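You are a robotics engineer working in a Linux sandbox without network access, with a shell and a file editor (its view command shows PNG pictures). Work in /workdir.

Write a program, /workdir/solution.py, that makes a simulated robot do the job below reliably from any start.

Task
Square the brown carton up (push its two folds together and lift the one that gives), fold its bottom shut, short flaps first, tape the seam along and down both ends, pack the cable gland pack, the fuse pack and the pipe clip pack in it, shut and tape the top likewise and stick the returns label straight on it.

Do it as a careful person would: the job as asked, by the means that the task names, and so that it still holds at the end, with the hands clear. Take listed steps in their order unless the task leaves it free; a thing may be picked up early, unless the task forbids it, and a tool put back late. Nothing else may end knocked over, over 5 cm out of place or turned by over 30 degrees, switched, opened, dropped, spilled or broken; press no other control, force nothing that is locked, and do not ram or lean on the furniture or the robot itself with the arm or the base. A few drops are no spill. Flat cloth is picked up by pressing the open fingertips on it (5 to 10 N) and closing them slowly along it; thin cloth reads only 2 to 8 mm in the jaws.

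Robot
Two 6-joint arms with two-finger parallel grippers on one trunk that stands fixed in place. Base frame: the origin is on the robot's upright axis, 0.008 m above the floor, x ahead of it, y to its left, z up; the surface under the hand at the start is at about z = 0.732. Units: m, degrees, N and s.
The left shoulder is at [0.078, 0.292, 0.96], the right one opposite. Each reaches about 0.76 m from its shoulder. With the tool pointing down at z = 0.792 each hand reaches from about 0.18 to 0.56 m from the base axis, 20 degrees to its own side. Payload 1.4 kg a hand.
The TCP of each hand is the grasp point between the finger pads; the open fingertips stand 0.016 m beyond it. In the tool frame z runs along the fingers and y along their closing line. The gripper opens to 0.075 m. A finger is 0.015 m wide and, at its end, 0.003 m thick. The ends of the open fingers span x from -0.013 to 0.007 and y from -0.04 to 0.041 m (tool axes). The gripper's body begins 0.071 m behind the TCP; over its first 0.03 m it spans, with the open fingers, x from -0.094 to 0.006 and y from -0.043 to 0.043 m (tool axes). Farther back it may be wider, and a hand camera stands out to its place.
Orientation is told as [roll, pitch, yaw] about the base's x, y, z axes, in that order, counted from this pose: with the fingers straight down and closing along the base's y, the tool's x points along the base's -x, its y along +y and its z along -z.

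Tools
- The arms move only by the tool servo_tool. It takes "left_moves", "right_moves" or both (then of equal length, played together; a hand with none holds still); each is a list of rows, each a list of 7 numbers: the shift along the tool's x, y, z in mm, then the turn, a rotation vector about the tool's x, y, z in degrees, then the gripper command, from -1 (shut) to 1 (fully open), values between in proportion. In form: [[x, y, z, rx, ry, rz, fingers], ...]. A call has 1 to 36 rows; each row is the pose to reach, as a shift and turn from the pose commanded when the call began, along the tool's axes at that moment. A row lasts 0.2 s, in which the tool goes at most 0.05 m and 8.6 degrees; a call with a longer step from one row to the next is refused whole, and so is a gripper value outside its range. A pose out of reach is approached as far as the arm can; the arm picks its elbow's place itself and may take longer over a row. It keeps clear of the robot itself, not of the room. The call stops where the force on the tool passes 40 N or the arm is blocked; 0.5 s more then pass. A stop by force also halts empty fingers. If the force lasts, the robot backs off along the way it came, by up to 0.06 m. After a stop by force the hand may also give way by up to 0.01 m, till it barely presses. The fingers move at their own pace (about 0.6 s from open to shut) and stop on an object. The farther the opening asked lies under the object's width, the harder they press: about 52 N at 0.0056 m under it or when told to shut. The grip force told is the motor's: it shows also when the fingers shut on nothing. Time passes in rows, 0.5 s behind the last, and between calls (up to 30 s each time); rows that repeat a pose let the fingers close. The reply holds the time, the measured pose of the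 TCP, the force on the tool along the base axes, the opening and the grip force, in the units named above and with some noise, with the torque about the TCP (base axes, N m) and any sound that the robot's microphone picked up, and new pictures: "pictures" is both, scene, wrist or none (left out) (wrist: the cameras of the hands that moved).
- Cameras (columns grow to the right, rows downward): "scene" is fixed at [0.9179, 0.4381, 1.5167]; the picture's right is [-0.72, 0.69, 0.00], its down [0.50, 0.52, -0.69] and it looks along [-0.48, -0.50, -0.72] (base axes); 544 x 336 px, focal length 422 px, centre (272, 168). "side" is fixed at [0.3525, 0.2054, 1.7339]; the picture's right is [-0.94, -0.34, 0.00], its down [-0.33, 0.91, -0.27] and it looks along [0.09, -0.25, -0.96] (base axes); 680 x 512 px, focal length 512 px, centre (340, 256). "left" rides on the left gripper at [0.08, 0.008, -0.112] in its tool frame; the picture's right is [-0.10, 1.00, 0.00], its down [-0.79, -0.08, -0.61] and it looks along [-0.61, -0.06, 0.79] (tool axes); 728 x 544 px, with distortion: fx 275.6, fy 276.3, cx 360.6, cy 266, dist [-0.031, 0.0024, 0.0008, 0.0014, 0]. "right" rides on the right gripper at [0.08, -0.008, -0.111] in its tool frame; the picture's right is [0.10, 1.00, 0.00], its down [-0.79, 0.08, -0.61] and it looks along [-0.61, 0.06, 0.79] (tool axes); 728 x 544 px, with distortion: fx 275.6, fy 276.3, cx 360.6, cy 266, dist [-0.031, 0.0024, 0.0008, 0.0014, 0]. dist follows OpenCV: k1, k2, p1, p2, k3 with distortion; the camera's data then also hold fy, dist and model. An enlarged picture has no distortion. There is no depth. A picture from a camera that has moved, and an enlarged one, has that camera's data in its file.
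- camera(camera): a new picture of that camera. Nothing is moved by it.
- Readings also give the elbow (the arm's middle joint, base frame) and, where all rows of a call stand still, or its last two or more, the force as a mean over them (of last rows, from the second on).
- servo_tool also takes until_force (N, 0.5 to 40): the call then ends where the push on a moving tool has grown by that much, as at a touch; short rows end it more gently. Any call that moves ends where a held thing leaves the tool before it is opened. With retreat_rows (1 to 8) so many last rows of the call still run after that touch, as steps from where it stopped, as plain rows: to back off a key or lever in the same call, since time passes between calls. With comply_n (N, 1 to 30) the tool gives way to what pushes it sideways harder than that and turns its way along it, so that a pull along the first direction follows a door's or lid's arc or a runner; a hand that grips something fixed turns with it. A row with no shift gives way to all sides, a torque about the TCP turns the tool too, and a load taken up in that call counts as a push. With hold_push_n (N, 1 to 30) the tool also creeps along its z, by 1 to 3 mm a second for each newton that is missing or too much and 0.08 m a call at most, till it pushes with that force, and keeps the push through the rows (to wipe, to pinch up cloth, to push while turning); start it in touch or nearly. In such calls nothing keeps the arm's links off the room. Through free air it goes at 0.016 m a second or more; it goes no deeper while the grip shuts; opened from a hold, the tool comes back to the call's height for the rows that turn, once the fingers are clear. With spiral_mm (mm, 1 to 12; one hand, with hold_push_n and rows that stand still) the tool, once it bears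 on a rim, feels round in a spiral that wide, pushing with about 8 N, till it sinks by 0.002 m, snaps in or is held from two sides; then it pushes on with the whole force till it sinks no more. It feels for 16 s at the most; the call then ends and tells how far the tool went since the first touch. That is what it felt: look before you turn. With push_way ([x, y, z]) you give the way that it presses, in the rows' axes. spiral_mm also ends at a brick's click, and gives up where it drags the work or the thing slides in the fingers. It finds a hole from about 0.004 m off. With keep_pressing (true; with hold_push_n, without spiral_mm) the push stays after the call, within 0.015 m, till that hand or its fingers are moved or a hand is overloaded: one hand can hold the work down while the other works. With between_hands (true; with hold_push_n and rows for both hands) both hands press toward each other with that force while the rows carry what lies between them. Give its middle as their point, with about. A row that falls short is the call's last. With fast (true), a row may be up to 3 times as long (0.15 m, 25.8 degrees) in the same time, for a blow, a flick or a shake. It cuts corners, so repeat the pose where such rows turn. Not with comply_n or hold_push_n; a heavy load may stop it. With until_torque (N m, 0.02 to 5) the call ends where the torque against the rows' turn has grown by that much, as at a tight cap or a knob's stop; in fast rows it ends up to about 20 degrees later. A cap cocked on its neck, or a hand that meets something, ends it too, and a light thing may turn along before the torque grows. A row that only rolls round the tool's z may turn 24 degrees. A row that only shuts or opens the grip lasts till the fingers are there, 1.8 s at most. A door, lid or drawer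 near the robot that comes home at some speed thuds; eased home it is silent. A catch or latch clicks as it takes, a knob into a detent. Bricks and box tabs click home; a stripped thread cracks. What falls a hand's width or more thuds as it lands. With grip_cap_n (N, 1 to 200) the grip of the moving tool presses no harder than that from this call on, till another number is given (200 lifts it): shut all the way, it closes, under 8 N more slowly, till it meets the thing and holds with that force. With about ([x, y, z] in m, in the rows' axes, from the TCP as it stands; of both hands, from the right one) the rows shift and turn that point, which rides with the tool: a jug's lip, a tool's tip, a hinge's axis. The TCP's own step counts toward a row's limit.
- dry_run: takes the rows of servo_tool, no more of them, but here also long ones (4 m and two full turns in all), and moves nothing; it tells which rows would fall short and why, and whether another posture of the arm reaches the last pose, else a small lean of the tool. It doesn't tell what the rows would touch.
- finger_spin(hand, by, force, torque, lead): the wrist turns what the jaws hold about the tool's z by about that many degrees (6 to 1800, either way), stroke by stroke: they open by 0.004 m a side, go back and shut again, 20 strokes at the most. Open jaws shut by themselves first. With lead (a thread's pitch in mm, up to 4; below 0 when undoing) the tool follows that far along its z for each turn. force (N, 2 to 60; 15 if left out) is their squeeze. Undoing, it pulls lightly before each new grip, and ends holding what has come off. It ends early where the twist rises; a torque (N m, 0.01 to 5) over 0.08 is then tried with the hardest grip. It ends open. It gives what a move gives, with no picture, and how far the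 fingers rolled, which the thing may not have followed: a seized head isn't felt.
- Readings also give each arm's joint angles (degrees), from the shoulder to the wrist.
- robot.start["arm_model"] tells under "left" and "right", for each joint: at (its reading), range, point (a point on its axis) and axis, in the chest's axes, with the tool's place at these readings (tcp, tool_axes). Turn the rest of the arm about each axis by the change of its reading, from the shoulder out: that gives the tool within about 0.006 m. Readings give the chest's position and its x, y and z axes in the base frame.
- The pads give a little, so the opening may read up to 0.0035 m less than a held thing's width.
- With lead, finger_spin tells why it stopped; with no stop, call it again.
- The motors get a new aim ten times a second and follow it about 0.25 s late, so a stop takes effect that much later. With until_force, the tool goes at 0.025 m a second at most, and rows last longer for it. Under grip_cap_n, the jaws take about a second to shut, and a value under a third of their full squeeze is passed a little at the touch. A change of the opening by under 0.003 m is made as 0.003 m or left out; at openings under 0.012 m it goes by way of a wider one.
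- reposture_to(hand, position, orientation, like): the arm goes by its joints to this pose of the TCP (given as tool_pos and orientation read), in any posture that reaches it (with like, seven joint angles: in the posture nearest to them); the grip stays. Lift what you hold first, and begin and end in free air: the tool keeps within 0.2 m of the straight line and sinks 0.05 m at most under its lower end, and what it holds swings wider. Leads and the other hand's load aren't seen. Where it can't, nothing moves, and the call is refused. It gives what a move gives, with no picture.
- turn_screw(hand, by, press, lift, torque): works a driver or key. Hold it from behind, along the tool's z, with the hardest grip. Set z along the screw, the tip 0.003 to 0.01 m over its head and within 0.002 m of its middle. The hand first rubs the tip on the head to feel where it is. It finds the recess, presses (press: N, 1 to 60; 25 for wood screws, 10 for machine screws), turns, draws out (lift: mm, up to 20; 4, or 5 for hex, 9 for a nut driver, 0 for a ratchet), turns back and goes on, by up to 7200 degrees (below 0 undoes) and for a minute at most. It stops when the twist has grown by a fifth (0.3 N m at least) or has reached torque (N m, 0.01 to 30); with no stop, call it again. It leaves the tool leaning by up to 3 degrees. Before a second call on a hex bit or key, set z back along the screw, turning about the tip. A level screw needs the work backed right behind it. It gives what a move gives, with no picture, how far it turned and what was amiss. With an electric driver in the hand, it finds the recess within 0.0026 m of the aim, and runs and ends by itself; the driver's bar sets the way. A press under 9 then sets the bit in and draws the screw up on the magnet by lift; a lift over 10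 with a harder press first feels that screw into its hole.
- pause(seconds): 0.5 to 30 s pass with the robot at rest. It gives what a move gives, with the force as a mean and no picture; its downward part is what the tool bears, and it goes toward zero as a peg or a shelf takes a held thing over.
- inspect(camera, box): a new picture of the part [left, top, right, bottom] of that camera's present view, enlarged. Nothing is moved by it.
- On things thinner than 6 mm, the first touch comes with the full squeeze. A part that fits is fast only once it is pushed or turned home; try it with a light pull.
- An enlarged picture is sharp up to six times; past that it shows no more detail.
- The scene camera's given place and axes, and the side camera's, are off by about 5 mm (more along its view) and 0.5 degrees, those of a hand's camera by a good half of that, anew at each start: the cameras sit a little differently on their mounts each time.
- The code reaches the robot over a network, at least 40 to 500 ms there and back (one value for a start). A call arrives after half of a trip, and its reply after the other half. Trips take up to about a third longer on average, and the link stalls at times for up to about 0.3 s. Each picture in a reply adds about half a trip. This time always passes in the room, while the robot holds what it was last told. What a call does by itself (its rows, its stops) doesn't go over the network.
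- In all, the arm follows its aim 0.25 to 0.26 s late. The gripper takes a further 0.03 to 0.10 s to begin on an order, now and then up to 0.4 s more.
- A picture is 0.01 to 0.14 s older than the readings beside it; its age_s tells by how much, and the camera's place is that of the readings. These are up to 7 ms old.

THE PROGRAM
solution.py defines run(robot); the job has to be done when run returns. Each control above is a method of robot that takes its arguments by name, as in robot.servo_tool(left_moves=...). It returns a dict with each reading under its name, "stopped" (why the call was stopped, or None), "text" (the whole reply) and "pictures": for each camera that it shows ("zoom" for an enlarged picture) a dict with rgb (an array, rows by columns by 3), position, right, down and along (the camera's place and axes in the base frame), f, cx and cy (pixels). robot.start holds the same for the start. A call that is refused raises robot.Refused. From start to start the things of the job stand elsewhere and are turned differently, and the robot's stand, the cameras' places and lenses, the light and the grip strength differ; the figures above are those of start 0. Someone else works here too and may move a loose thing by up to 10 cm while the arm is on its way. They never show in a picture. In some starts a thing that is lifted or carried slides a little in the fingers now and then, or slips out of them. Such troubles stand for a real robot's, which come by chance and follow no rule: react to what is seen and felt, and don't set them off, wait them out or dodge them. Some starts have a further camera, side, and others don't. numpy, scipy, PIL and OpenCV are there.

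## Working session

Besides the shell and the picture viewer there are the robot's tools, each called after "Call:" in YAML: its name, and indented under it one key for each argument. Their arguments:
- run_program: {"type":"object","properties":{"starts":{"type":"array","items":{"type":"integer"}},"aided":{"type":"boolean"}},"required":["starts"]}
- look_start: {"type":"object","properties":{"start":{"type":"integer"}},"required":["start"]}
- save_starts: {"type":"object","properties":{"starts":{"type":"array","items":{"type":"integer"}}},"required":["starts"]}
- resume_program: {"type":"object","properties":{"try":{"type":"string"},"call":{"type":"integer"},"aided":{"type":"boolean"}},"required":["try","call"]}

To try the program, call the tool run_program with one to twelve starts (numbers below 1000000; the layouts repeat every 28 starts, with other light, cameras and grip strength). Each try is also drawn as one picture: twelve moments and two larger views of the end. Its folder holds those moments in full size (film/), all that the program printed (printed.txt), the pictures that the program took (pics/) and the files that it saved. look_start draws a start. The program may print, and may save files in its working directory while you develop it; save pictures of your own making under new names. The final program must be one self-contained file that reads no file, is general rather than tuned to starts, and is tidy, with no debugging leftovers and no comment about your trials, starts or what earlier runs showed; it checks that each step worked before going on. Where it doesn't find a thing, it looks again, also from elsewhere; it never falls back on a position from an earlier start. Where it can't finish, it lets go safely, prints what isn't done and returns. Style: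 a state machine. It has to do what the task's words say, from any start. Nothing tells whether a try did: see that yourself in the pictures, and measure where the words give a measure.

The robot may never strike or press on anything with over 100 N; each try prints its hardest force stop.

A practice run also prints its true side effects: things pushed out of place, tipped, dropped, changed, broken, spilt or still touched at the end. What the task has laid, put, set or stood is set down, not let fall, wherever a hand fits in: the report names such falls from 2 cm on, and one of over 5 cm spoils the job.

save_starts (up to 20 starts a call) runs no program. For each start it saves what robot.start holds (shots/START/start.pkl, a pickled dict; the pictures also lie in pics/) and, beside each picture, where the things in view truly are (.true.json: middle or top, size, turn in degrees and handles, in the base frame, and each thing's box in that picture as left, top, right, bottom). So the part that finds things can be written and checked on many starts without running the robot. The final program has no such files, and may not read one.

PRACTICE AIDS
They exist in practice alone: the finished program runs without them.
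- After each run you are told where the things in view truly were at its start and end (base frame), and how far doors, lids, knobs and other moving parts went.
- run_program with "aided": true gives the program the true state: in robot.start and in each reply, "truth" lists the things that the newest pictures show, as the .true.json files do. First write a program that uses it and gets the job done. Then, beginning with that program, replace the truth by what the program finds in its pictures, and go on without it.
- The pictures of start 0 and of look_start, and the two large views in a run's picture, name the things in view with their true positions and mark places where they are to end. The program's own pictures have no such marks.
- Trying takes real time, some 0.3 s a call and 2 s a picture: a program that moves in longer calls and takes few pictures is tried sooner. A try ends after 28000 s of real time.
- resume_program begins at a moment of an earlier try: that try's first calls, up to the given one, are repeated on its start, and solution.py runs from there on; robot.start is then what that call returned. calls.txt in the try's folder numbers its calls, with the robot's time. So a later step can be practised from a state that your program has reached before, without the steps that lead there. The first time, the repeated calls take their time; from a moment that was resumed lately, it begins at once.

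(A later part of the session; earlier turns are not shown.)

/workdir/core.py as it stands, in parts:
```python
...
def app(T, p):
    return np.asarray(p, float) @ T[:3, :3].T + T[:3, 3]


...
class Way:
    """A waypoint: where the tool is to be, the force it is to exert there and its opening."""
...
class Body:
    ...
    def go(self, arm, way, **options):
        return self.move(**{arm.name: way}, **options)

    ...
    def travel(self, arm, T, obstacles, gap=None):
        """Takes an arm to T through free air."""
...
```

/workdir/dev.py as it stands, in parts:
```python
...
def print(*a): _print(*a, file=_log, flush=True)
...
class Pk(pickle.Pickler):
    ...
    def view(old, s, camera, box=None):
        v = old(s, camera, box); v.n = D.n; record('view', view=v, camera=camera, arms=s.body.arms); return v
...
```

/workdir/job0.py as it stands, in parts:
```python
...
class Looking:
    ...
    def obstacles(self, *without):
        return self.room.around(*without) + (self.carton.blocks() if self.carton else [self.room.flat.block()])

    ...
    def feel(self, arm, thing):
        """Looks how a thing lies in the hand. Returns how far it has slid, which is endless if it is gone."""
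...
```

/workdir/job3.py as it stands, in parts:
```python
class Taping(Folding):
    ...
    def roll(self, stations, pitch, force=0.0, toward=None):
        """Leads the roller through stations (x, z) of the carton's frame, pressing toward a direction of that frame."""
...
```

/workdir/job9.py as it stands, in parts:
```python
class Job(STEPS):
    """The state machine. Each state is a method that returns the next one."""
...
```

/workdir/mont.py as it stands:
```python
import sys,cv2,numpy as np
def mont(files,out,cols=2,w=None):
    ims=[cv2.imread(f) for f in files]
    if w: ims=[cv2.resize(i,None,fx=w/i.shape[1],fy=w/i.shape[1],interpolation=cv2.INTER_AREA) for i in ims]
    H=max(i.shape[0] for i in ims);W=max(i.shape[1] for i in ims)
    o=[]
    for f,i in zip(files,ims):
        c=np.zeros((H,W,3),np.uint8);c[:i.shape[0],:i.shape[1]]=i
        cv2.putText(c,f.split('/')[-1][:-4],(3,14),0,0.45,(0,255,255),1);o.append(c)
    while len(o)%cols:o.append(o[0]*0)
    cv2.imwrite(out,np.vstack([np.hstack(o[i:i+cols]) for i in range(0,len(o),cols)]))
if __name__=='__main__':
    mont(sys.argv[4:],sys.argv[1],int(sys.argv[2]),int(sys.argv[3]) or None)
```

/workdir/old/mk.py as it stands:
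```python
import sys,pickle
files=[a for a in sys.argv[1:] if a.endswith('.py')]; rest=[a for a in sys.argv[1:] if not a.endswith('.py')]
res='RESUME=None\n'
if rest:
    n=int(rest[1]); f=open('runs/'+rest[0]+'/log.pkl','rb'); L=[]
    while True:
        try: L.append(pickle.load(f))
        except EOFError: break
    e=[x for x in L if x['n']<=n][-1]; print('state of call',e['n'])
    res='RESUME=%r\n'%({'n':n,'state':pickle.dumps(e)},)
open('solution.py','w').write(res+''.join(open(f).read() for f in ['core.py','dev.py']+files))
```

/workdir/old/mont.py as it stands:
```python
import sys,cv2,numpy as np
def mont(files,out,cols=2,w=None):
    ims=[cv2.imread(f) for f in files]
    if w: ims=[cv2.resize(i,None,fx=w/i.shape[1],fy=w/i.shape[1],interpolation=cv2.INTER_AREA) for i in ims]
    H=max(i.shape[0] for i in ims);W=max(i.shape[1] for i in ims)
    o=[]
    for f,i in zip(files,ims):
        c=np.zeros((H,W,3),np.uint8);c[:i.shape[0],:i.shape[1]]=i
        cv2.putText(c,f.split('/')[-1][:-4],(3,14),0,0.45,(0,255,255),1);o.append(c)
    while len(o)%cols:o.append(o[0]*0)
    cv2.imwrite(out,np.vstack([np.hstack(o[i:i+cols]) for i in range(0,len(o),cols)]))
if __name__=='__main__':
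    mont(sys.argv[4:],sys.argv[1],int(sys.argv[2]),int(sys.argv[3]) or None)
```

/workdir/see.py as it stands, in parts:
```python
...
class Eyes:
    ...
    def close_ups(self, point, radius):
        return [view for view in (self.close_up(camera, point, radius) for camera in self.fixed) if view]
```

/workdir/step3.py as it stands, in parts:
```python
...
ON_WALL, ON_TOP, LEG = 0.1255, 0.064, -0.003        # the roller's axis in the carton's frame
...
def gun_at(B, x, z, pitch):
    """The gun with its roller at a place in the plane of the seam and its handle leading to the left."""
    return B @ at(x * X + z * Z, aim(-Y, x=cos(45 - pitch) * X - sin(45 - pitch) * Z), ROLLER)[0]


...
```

View /workdir/v/m.png

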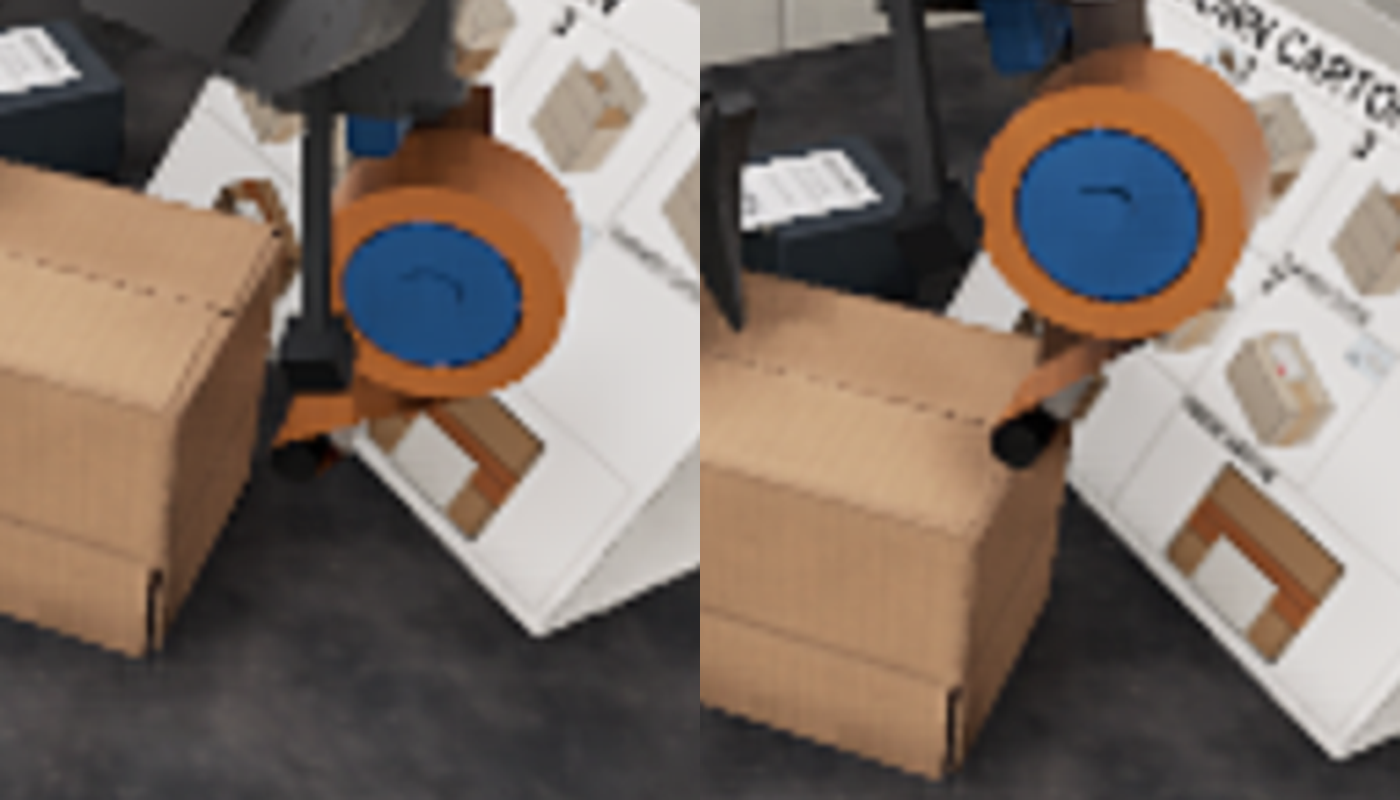

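```bash
cd /workdir && ./lg 077_47 241 293 eFr | cut -c1-3000; cat > x1.py <<'E'
def tape(self):
    body, B = self.body, self.carton.B
    body.travel(self.right, gun_at(B, 0.16, LEG, -35) @ self.room.gun.held, self.obstacles())
    self.feel(self.right, self.room.gun)
    self.roll([(0.14, LEG), (0.134, LEG)], -35)
    for f in (3, 5, 6, 7, 8, 9, 10, 11):
        self.roll([(ON_WALL, LEG)], -35, f, -X); h = body.heard
        self.roll([(ON_WALL, LEG + 0.007)], -35, f, -X); h += body.heard
        if f == 6: self.eyes.close_ups(app(B, [0.11, 0, 0]), 0.08); self.eyes.view('right')
        if h: break
    self.eyes.close_ups(app(B, [0.11, 0, 0]), 0.08); self.eyes.view('right')
    self.roll([(ON_WALL, z) for z in np.arange(0.008, 0.043, 0.004)], -35, f, -X)
    self.eyes.close_ups(app(B, [0.11, 0, 0]), 0.08)
Job.tape = tape
E
python3 mk.py 076_start47 tape x1.py
```

```text
241 tape w88 bb90 fb90 lb90 rb90 @434,-141,866 y-46 t90 | = 242 tape_on 101s wall 88 bbf=90 fbf=90 lbf=90 rbf=90 @434,-141,866 y-46 t90 | ~ 245 carton True 3 share 0.77 428,-140,865 y-45.4 c88 90,90,90,90 | 246 roll r-1,-1,-2 F-2,0,-4 | 247 r-1,1,-1 F-1,0,-6 rip | 248 r0,0,-1 F-2,0,-4 rip | 249 r1,-3,-1 F-2,0,-4 | 250 r1,-2,-1 F-3,0,-4 rip | 251 r0,0,-1 F-2,0,-5 rip | 252 r0,1,-1 F-1,0,-5 | 253 r-1,1,-1 F-1,0,-5 rip | 254 r0,-2,-1 F-1,0,-5 | 255 r3,-4,-1 F-2,0,-5 rip | 256 r1,-1,-1 F-2,0,-5 rip | 257 r-2,4,1 F-1,0,-1 | 258 r-3,6,-2 F-2,0,3 @434,-142,866 | 259 r-2,-1,-2 F0,0,2 | 260 r0,1,1 F-1,0,1 | 261 r0,0,1 F0,0,1 | 263 tape_on @432,-142,866 | 264 roll r-1,-4,3 F5,-1,-1 @433,-143,866 | 265 r3,-10,3 F6,-3,-1 @440,-143,866 y-43 rip | 266 r6,-7,-0 F6,-3,-1 | 267 r6,-7,2 F6,-3,-2 rip | 268 r6,-7,-0 F6,-3,-2 | 269 r6,-7,1 F6,-3,-2 | 270 r6,-6,-1 F5,-3,-1 rip | 271 r6,-7,1 F5,-3,-1 | 272 r4,3,-4 F1,0,-0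 | = 274 cut 158s wall 88 bbf=90 fbf=90 lbf=90 rbf=90 @440,-143,866 y-43 t90 | 275 r0,-1,-1 F-1,0,1 | 276 r-1,-1,-0 F0,0,0 | 277 r1,-1,0 F-1,0,1 | 278 r0,0,0 F0,0,1 | !SOUND 279 ['snap'] | 279 r0,0,-0 F-1,0,1 | 280 cut @439,-141,866 y-42 | ~ 284 hold ('-2,0,-10', '0,-3,0', '399,-543,790') ('404,-544,789', 3) | 285 put r1,-1,1 F0,0,-0 @385,-196,866 | 286 r1,1,4 F0,0,-1 | 287 release r0,-2,1 F0,0,-2 | 288 grip r1,-1,1 F0,0,-1 | 289 release r0,3,-1 F-1,-1,1 | ~ 290 tape gun True 1 share 0.99 ('425,-526', 39) ('401,-551,768', 39.0) | ~ 293 carton True 3 share 0.81 433,-139,865 y-41.4 c87 90,90,90,90
resume 076_start47 211
```

Call:
resume_program:
  try: "076_start47"
  call: 211
  aided: true

```text
start 47: the program ran to its end; ended at 407 s after 27 calls; force stops 0; side effects: pk carton back bottom is still touched; pk carton front bottom is still touched; pk gun is still touched; picture: runs/078_start47/film.png
truly, at the start (base frame, m): brown carton middle [0.483, -0.108, 0.741], turned -93.0 degrees; cable gland pack middle [0.333, 0.147, 0.759], turned -81.0 degrees; brown carton inside top [0.438, -0.106, 0.818], turned -93.0 degrees; fuse pack middle [0.45, 0.123, 0.749], turned -141.0 degrees; pipe clip pack middle [0.387, 0.307, 0.758], turned -129.0 degrees; returns label middle [0.557, 0.201, 0.814], turned -91.0 degrees; brown carton left bottom flap middle [0.399, -0.069, 0.747], turned to 0.0 degrees (shut 90.0, open 0.0); brown carton front bottom flap middle [0.394, -0.104, 0.741], turned to 0.0 degrees (shut 90.0, open 0.0); brown carton back bottom flap middle [0.387, -0.254, 0.75], turned to 0.0 degrees (shut 90.0, open 0.0); brown carton left wall middle [0.484, -0.073, 0.747], turned to 2.0 degrees (shut 90.0, open 0.0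); brown carton right bottom flap middle [0.389, -0.289, 0.744], turned to -0.0 degrees (shut 90.0, open 0.0); brown carton back wall middle [0.476, -0.258, 0.75], turned to 178.0 degrees (shut 90.0, open 0.0); brown carton right wall middle [0.474, -0.293, 0.744], turned to 2.0 degrees (shut 90.0, open 0.0); brown carton left top flap middle [0.569, -0.077, 0.747], turned to 0.0 degrees (shut 90.0, open 0.0); brown carton front top flap middle [0.571, -0.112, 0.741], turned to 0.0 degrees (shut 90.0, open 0.0); brown carton back top flap middle [0.565, -0.262, 0.75], turned to 0.0 degrees (shut 90.0, open 0.0)
truly, at the end (base frame, m): brown carton middle [0.375, -0.192, 0.866], turned -46.0 degrees; cable gland pack middle [0.333, 0.147, 0.759], turned -81.0 degrees; brown carton inside top [0.43, -0.139, 0.911], turned -46.0 degrees; fuse pack middle [0.45, 0.123, 0.749], turned -141.0 degrees; pipe clip pack middle [0.387, 0.307, 0.758], turned -129.0 degrees; returns label middle [0.557, 0.201, 0.814], turned -91.0 degrees; brown carton left bottom flap middle [0.38, -0.088, 0.913], turned to 90.0 degrees (shut 90.0, open 0.0); blue tape gun middle [0.534, -0.25, 1.052], turned -71.0 degrees; brown carton left wall middle [0.355, -0.06, 0.866], turned to 87.6 degrees (shut 90.0, open 0.0); brown carton front bottom flap middle [0.403, -0.165, 0.917], turned to 90.3 degrees (shut 90.0, open 0.0); brown carton back bottom flap middle [0.462, -0.116, 0.917], turned to 90.3 degrees (shut 90.0, open 0.0); brown carton back wall middle [0.49, -0.09, 0.866], turned to 92.4 degrees (shut 90.0, open 0.0); brown carton right bottom flap middle [0.484, -0.193, 0.914], turned to 90.0 degrees (shut 90.0, open 0.0); brown carton left top flap middle [0.356, -0.06, 0.781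], turned to -0.0 degrees (shut 90.0, open 0.0); brown carton front top flap middle [0.376, -0.192, 0.777], turned to 1.0 degrees (shut 90.0, open 0.0); brown carton back top flap middle [0.49, -0.091, 0.778], turned to 1.0 degrees (shut 90.0, open 0.0)
truly, parts that move: brown carton left bottom flap turns from 90 (shut) to 0 (open) degrees: 0 at the start, 0 to 90 on the way, 90 at the end; brown carton front bottom flap turns from 90 (shut) to 0 (open) degrees: 0 at the start, 0 to 90.3 on the way, 90.3 at the end; brown carton back bottom flap turns from 90 (shut) to 0 (open) degrees: 0 at the start, 0 to 90.3 on the way, 90.3 at the end; brown carton left wall turns from 90 (shut) to 0 (open) degrees: 2 at the start, 2 to 87.7 on the way, 87.6 at the end; brown carton right bottom flap turns from 90 (shut) to 0 (open) degrees: -0 at the start, -0 to 90 on the way, 90 at the end; brown carton back wall turns from 90 (shut) to 0 (open) degrees: 178 at the start, 92.3 to 178 on the way, 92.4 at the end; brown carton right wall turns from 90 (shut) to 0 (open) degrees: 2 at the start, 2 to 87.7 on the way, 87.7 at the end; brown carton left top flap turns from 90 (shut) to 0 (open) degrees: 0 at the start, 0 to 0 on the way, -0 at the end
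```

```bash
cd /workdir && ./lg 078_47 211 293 peFr | cut -c1-3000; ls runs/078_start47/pics; python3 mont.py v/m.png 3 600 $(ls runs/078_start47/pics/*.png | tail -8)
```

```text
~ 213 hold ('1,0,5', '0,3,0', '556,-275,1010') ('559,-275,1008', 89) | 214 roll rp521,-243,859 -3,-1,-3 F0,0,0 w88 bb90 fb90 lb90 rb90 @434,-142,866 y-46 t90 | 215 rp522,-238,864 2,-1,2 F0,0,0 | 216 rp512,-230,862 -2,1,-0 F-1,2,-1 | 217 rp511,-231,865 -3,0,-4 F-3,2,2 | 218 rp511,-228,863 -3,3,1 F-3,4,1 | 219 rp511,-229,866 -3,2,-3 F-5,3,3 | 220 rp511,-227,862 -3,4,0 F-4,4,1 rip | 221 rp510,-228,868 -4,3,-1 F-5,4,1 | 228 rp509,-229,871 -5,2,-2 F-4,4,1 | 229 rp508,-229,875 -6,2,-2 F-4,4,2 @433,-141,866 | 230 rp509,-229,878 -5,2,-2 F-5,4,2 @434,-141,866 | 231 rp510,-228,886 -4,3,1 F-4,5,0 @434,-142,866 | 232 rp509,-228,889 -5,3,1 F-4,5,0 @434,-141,866 | 233 rp509,-228,892 -5,3,-1 F-4,5,0 @432,-141,866 | 234 rp509,-228,896 -5,3,-1 F-4,5,0 | 235 rp510,-227,901 -4,4,0 F-4,5,-0 | 236 rp509,-227,903 -5,4,-2 F-4,4,0 | = end 238 55s wall 88 bbf=90 fbf=90 lbf=90 rbf=90 @432,-141,866 y-46 t90
252_zoom.json
252_zoom.png
254_right.json
254_right.png
263_zoom.json
263_zoom.png
264_zoom.json
264_zoom.png
265_right.json
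265_right.png
266_zoom.json
266_zoom.png
267_zoom.json
267_zoom.png
269_right.json
269_right.png
279_zoom.json
279_zoom.png
280_zoom.json
280_zoom.png
```

View /workdir/v/m.png

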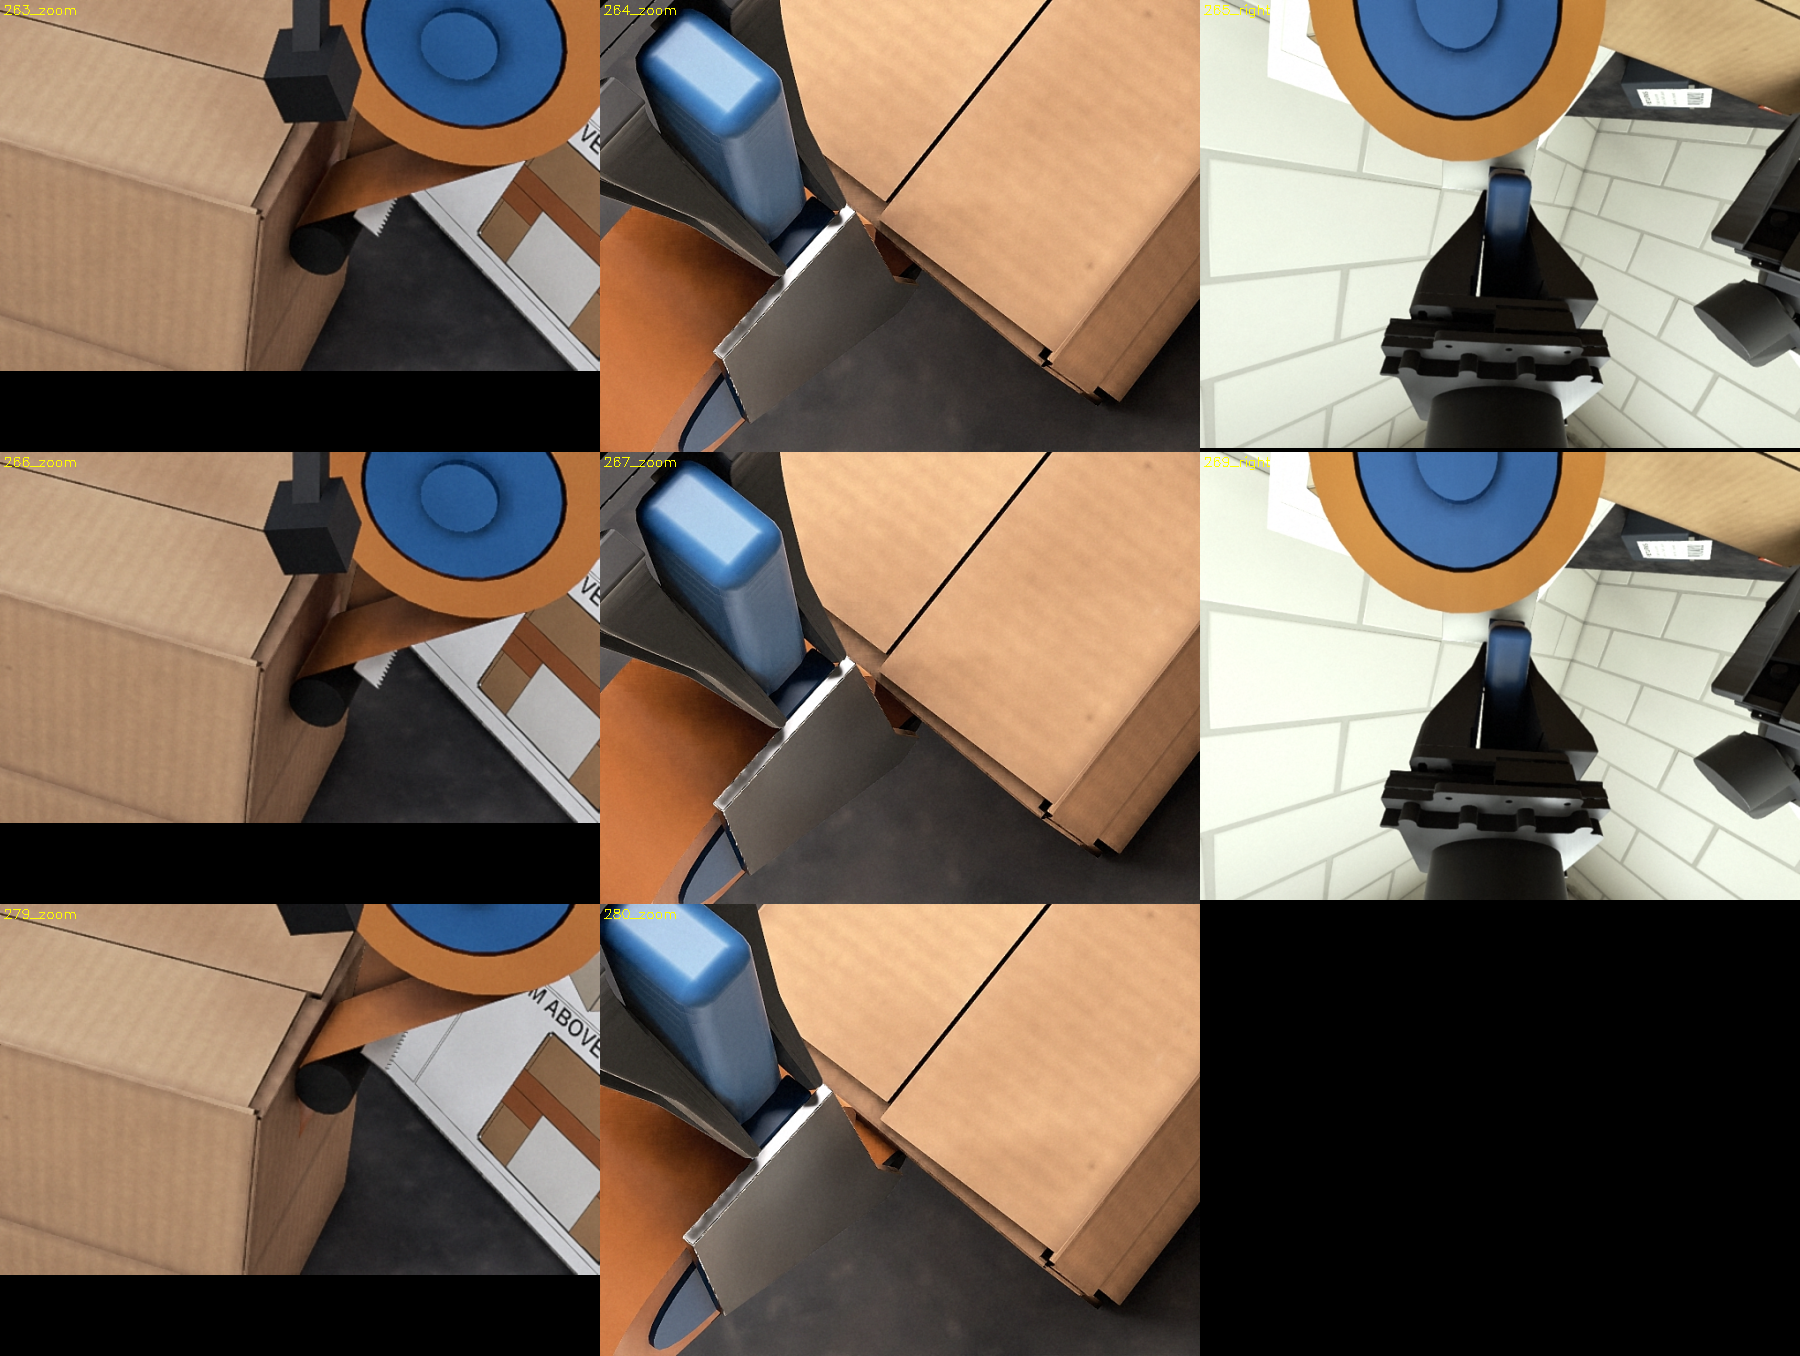

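```bash
cd /workdir && cat > x1.py <<'E'
def tape(self):
    body, B = self.body, self.carton.B
    body.travel(self.right, gun_at(B, 0.16, LEG, -35) @ self.room.gun.held, self.obstacles())
    self.feel(self.right, self.room.gun)
    self.roll([(0.14, -0.02), (0.134, -0.02)], -35)
    for z in (-0.02, 0, 0.02, 0.04):
      for f in (4, 5, 6, 7, 8, 9, 10):
        self.roll([(ON_WALL, z)], -35, f, -X); print('~', z, f)
        if body.heard: break
    self.roll([(ON_WALL, 0.05)], -35, 1.5, -X)
    self.roll([(0.128, 0.06), (0.127, 0.069), (0.122, 0.072)], -35)
    self.roll([(0.114, 0.072)], -26)
    self.roll([(0.106, 0.069)], -18)
    for x in (0.1, 0.08, 0.06, 0.04):
      for f in (3, 4, 5, 6, 7, 8, 9, 10, 12):
        self.roll([(x, ON_TOP)], -18, f, -Z); print('~', x, f)
        if body.heard: break
    self.eyes.close_ups(app(B, [0.11, 0, 0]), 0.08)
Job.tape = tape
E
python3 mk.py 076_start47 tape x1.py
```

```text
resume 076_start47 211
```

Call:
resume_program:
  try: "076_start47"
  call: 211
  aided: true

```text
start 47: the program ran to its end; ended at 393 s after 10 calls; force stops 0; side effects: pk carton back bottom is still touched; pk carton front bottom is still touched; pk gun is still touched; picture: runs/079_start47/film.png
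truly, at the start (base frame, m): brown carton middle [0.483, -0.108, 0.741], turned -93.0 degrees; cable gland pack middle [0.333, 0.147, 0.759], turned -81.0 degrees; brown carton inside top [0.438, -0.106, 0.818], turned -93.0 degrees; fuse pack middle [0.45, 0.123, 0.749], turned -141.0 degrees; pipe clip pack middle [0.387, 0.307, 0.758], turned -129.0 degrees; returns label middle [0.557, 0.201, 0.814], turned -91.0 degrees; brown carton left bottom flap middle [0.399, -0.069, 0.747], turned to 0.0 degrees (shut 90.0, open 0.0); brown carton front bottom flap middle [0.394, -0.104, 0.741], turned to 0.0 degrees (shut 90.0, open 0.0); brown carton back bottom flap middle [0.387, -0.254, 0.75], turned to 0.0 degrees (shut 90.0, open 0.0); brown carton left wall middle [0.484, -0.073, 0.747], turned to 2.0 degrees (shut 90.0, open 0.0); brown carton right bottom flap middle [0.389, -0.289, 0.744], turned to -0.0 degrees (shut 90.0, open 0.0); brown carton back wall middle [0.476, -0.258, 0.75], turned to 178.0 degrees (shut 90.0, open 0.0); brown carton right wall middle [0.474, -0.293, 0.744], turned to 2.0 degrees (shut 90.0, open 0.0); brown carton left top flap middle [0.569, -0.077, 0.747], turned to 0.0 degrees (shut 90.0, open 0.0); brown carton front top flap middle [0.571, -0.112, 0.741], turned to 0.0 degrees (shut 90.0, open 0.0); brown carton back top flap middle [0.565, -0.262, 0.75], turned to 0.0 degrees (shut 90.0, open 0.0)
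truly, at the end (base frame, m): brown carton middle [0.366, -0.18, 0.866], turned -45.0 degrees; cable gland pack middle [0.333, 0.147, 0.759], turned -81.0 degrees; brown carton inside top [0.42, -0.125, 0.91], turned -45.0 degrees; fuse pack middle [0.45, 0.123, 0.749], turned -141.0 degrees; pipe clip pack middle [0.387, 0.307, 0.758], turned -129.0 degrees; returns label middle [0.557, 0.201, 0.814], turned -91.0 degrees; brown carton left bottom flap middle [0.369, -0.076, 0.912], turned to 90.0 degrees (shut 90.0, open 0.0); brown carton front bottom flap middle [0.393, -0.153, 0.916], turned to 90.3 degrees (shut 90.0, open 0.0); brown carton back bottom flap middle [0.451, -0.102, 0.916], turned to 90.3 degrees (shut 90.0, open 0.0); blue tape gun middle [0.526, -0.238, 0.992], turned -73.0 degrees; brown carton left wall middle [0.343, -0.048, 0.866], turned to 87.7 degrees (shut 90.0, open 0.0); brown carton back wall middle [0.478, -0.075, 0.866], turned to 92.3 degrees (shut 90.0, open 0.0); brown carton right bottom flap middle [0.475, -0.178, 0.912], turned to 90.0 degrees (shut 90.0, open 0.0); brown carton left top flap middle [0.343, -0.048, 0.781], turned to -0.0 degrees (shut 90.0, open 0.0); brown carton right wall middle [0.501, -0.206, 0.866], turned to 87.7 degrees (shut 90.0, open 0.0); brown carton front top flap middle [0.366, -0.179, 0.777], turned to 0.9 degrees (shut 90.0, open 0.0)
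truly, parts that move: brown carton left bottom flap turns from 90 (shut) to 0 (open) degrees: 0 at the start, 0 to 90 on the way, 90 at the end; brown carton front bottom flap turns from 90 (shut) to 0 (open) degrees: 0 at the start, 0 to 90.3 on the way, 90.3 at the end; brown carton back bottom flap turns from 90 (shut) to 0 (open) degrees: 0 at the start, 0 to 90.3 on the way, 90.3 at the end; brown carton left wall turns from 90 (shut) to 0 (open) degrees: 2 at the start, 2 to 87.7 on the way, 87.7 at the end; brown carton right bottom flap turns from 90 (shut) to 0 (open) degrees: -0 at the start, -0 to 90 on the way, 90 at the end; brown carton back wall turns from 90 (shut) to 0 (open) degrees: 178 at the start, 92.3 to 178 on the way, 92.3 at the end; brown carton right wall turns from 90 (shut) to 0 (open) degrees: 2 at the start, 2 to 87.7 on the way, 87.7 at the end; brown carton left top flap turns from 90 (shut) to 0 (open) degrees: 0 at the start, 0 to 0 on the way, -0 at the end
```

```bash
cd /workdir && ./lg 079_47 211 293 eFr | cut -c1-4000; python3 mont.py v/m.png 2 600 $(ls runs/079_start47/pics/*.png | tail -2)
```

```text
~ 213 hold ('1,0,5', '0,3,0', '557,-275,1012') ('560,-275,1010', 89) | 214 roll r-5,0,-5 F0,0,-0 w88 bb90 fb90 lb90 rb90 @434,-142,866 y-46 t90 | 215 r5,-1,3 F0,0,0 | 216 r-2,2,-2 F-3,3,0 @434,-141,866 | ~ -0.02 4 | 217 r-3,3,-1 F-3,3,-1 | ~ -0.02 5 | 218 r-4,3,-1 F-3,4,-1 | ~ -0.02 6 | 219 r-7,9,-0 F-5,4,1 @430,-136,866 y-45 | ~ -0.02 7 | 220 r-16,19,-1 F-5,4,0 @422,-128,866 | ~ -0.02 8 | 221 r-16,19,-2 F-4,5,-2 | !SETBACK 221 the roller is off the seam ['tape:1991', 'roll:1798'] | = end 221 29s wall 88 bbf=90 fbf=90 lbf=90 rbf=90 @422,-128,866 y-45 t90
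```

View /workdir/v/m.png

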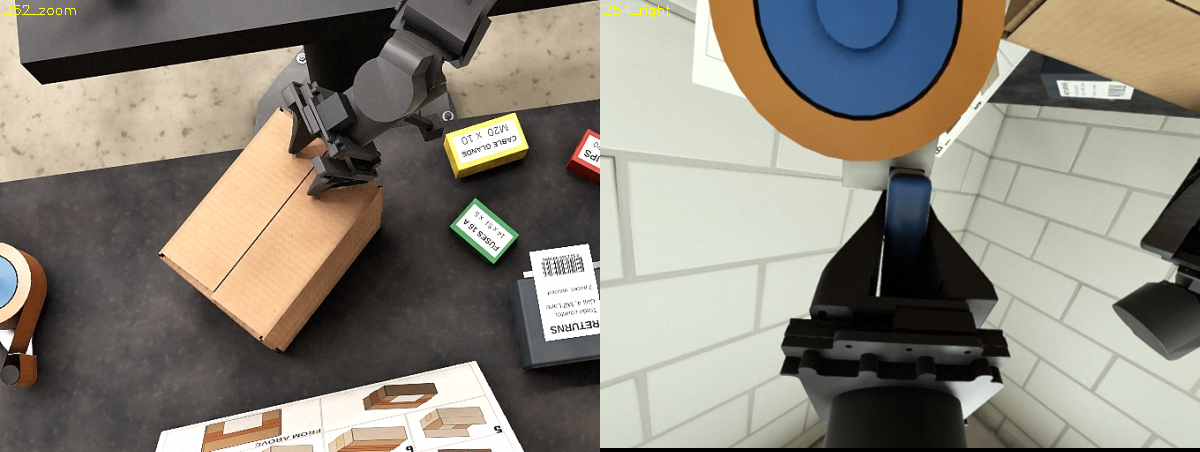

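```bash
cd /workdir && cat > x1.py <<'E'
def tape(self):
    body, B = self.body, self.carton.B
    body.travel(self.right, gun_at(B, 0.16, LEG, -35) @ self.room.gun.held, self.obstacles())
    self.feel(self.right, self.room.gun)
    self.roll([(0.14, 0), (0.134, 0)], -35)
    for z in (0, 0.02, 0.04):
      for f in (4, 5, 6, 7, 8, 9, 10):
        body.go(self.left, Way(self.left.goal, -25 * Z + 0.6 * f * B[:3, 0]))
        self.roll([(ON_WALL, z)], -35, f, -X); print('~', z, f)
        if body.heard: break
    body.go(self.left, Way(self.left.goal, -25 * Z))
    self.roll([(ON_WALL, 0.05)], -35, 1.5, -X)
    self.roll([(0.128, 0.06), (0.127, 0.069), (0.122, 0.072)], -35)
    self.roll([(0.114, 0.072)], -26)
    self.roll([(0.106, 0.069)], -18)
    for x in (0.1, 0.08, 0.06, 0.04):
      for f in (3, 4, 5, 6, 7, 8, 9, 10, 12):
        self.roll([(x, ON_TOP)], -18, f, -Z); print('~', x, f)
        if body.heard: break
    self.eyes.close_ups(app(B, [0.11, 0, 0]), 0.08)
Job.tape = tape
E
python3 mk.py 076_start47 tape x1.py
```

```text
resume 076_start47 211
```

Call:
resume_program:
  try: "076_start47"
  call: 211
  aided: true

```text
start 47: the program ran to its end; ended at 433 s after 44 calls; force stops 0; side effects: pk carton back bottom is still touched; pk carton front bottom is still touched; pk gun is still touched; picture: runs/080_start47/film.png
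truly, at the start (base frame, m): brown carton middle [0.483, -0.108, 0.741], turned -93.0 degrees; cable gland pack middle [0.333, 0.147, 0.759], turned -81.0 degrees; brown carton inside top [0.438, -0.106, 0.818], turned -93.0 degrees; fuse pack middle [0.45, 0.123, 0.749], turned -141.0 degrees; pipe clip pack middle [0.387, 0.307, 0.758], turned -129.0 degrees; returns label middle [0.557, 0.201, 0.814], turned -91.0 degrees; brown carton left bottom flap middle [0.399, -0.069, 0.747], turned to 0.0 degrees (shut 90.0, open 0.0); brown carton front bottom flap middle [0.394, -0.104, 0.741], turned to 0.0 degrees (shut 90.0, open 0.0); brown carton back bottom flap middle [0.387, -0.254, 0.75], turned to 0.0 degrees (shut 90.0, open 0.0); brown carton left wall middle [0.484, -0.073, 0.747], turned to 2.0 degrees (shut 90.0, open 0.0); brown carton right bottom flap middle [0.389, -0.289, 0.744], turned to -0.0 degrees (shut 90.0, open 0.0); brown carton back wall middle [0.476, -0.258, 0.75], turned to 178.0 degrees (shut 90.0, open 0.0); brown carton right wall middle [0.474, -0.293, 0.744], turned to 2.0 degrees (shut 90.0, open 0.0); brown carton left top flap middle [0.569, -0.077, 0.747], turned to 0.0 degrees (shut 90.0, open 0.0); brown carton front top flap middle [0.571, -0.112, 0.741], turned to 0.0 degrees (shut 90.0, open 0.0); brown carton back top flap middle [0.565, -0.262, 0.75], turned to 0.0 degrees (shut 90.0, open 0.0)
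truly, at the end (base frame, m): brown carton middle [0.376, -0.192, 0.866], turned -46.0 degrees; cable gland pack middle [0.333, 0.147, 0.759], turned -81.0 degrees; brown carton inside top [0.431, -0.139, 0.91], turned -46.0 degrees; fuse pack middle [0.45, 0.123, 0.749], turned -141.0 degrees; pipe clip pack middle [0.387, 0.307, 0.758], turned -129.0 degrees; returns label middle [0.557, 0.201, 0.814], turned -91.0 degrees; brown carton left bottom flap middle [0.382, -0.089, 0.912], turned to 90.0 degrees (shut 90.0, open 0.0); blue tape gun middle [0.445, -0.158, 1.079], turned -55.0 degrees; brown carton left wall middle [0.356, -0.061, 0.866], turned to 87.6 degrees (shut 90.0, open 0.0); brown carton front bottom flap middle [0.404, -0.166, 0.916], turned to 90.3 degrees (shut 90.0, open 0.0); brown carton back bottom flap middle [0.464, -0.117, 0.916], turned to 90.3 degrees (shut 90.0, open 0.0); brown carton back wall middle [0.491, -0.09, 0.866], turned to 92.4 degrees (shut 90.0, open 0.0); brown carton right bottom flap middle [0.486, -0.194, 0.912], turned to 90.0 degrees (shut 90.0, open 0.0); brown carton left top flap middle [0.356, -0.061, 0.781], turned to -0.0 degrees (shut 90.0, open 0.0); brown carton back top flap middle [0.49, -0.091, 0.777], turned to 1.2 degrees (shut 90.0, open 0.0); brown carton front top flap middle [0.377, -0.192, 0.777], turned to 0.8 degrees (shut 90.0, open 0.0)
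truly, parts that move: brown carton left bottom flap turns from 90 (shut) to 0 (open) degrees: 0 at the start, 0 to 90 on the way, 90 at the end; brown carton front bottom flap turns from 90 (shut) to 0 (open) degrees: 0 at the start, 0 to 90.3 on the way, 90.3 at the end; brown carton back bottom flap turns from 90 (shut) to 0 (open) degrees: 0 at the start, 0 to 90.3 on the way, 90.3 at the end; brown carton left wall turns from 90 (shut) to 0 (open) degrees: 2 at the start, 2 to 87.7 on the way, 87.6 at the end; brown carton right bottom flap turns from 90 (shut) to 0 (open) degrees: -0 at the start, -0 to 90 on the way, 90 at the end; brown carton back wall turns from 90 (shut) to 0 (open) degrees: 178 at the start, 92.3 to 178 on the way, 92.4 at the end; brown carton right wall turns from 90 (shut) to 0 (open) degrees: 2 at the start, 2 to 2 on the way, 2 at the end; brown carton left top flap turns from 90 (shut) to 0 (open) degrees: 0 at the start, 0 to 0 on the way, -0 at the end
```

```bash
cd /workdir && ./lg 080_47 211 393 eF | sed 's/ tape//g; s/ roll//g' | cut -c1-4000; python3 mont.py v/m.png 2 600 $(ls runs/080_start47/pics/*.png | tail -2)
```

```text
~ 213 hold ('1,0,5', '0,3,0', '557,-275,1012') ('560,-275,1010', 89) | 214 r-3,-1,-3 F0,0,0 w88 bb90 fb90 lb90 rb90 @434,-142,866 y-46 t90 | 215 r-2,0,-1 F0,0,-0 | 216 l-5,7,-18 F0,0,-22 | 217 r-3,1,1 F-1,4,-2 | ~ 0 4 | 218 l-3,6,-19 F0,0,-22 | 219 r-3,3,0 F-2,4,-2 | ~ 0 5 | 220 l-2,6,-18 F1,-1,-22 | 221 r-3,4,-0 F-3,4,-1 rip | ~ 0 6 | 222 l-3,6,-18 F0,0,-22 | 223 r-3,2,-2 F-4,3,1 | ~ 0.02 4 | 224 l-3,7,-19 F0,0,-22 | 225 r-3,2,2 F-4,3,2 | ~ 0.02 5 | 226 l-1,6,-18 F1,0,-22 | 227 r-3,4,1 F-4,4,1 rip | ~ 0.02 6 | 228 l-2,6,-18 F0,0,-22 | 229 r-3,1,-1 F-3,3,2 | ~ 0.04 4 | 230 l-2,7,-18 F0,0,-22 | 231 r-4,2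,-1 F-4,4,1 | ~ 0.04 5 | 232 l-1,6,-18 F0,0,-21 | 233 r-3,4,-2 F-4,4,1 rip | ~ 0.04 6 | 234 l-5,7,-19 F-2,2,-22 | 235 r-1,1,1 F-1,1,0 | 236 r2,5,1 F-1,-1,1 | 237 r0,-1,-1 F0,-1,0 | 238 r2,-2,-1 F0,0,1 | 239 r0,0,1 F1,0,-0 | 240 r0,0,2 F0,0,0 | 241 r-2,-2,-1 F0,0,-2 | ~ 0.1 3 | 242 r-2,-1,-1 F0,0,-4 | ~ 0.1 4 | 243 r-1,0,-2 F0,0,-4 | ~ 0.1 5 | 244 r0,0,-3 F1,0,-7 @434,-141,866 rip | ~ 0.1 6 | 245 r4,0,-1 F-1,0,-1 | ~ 0.08 3 | 246 r0,2,-1 F0,0,-4 rip | ~ 0.08 4 | 247 r0,-2,-0 F-1,0,-2 | ~ 0.06 3 | 248 r-1,-2,-1 F-1,0,-3 | ~ 0.06 4 | 249 r-1,-1,-2 F0,0,-5 | ~ 0.06 5 | 250 r0,0,-3 F0,0,-6 rip | ~ 0.06 6 | 251 r1,1,-1 F-1,0,-2 | ~ 0.04 3 | 252 r0,0,-1 F-2,0,-2 | ~ 0.04 4 | 253 r-2,0,-1 F-1,0,-4 rip | ~ 0.04 5 | = end 255 101s wall 88 bbf=90 fbf=90 lbf=90 rbf=90 @434,-141,866 y-46 t90
```

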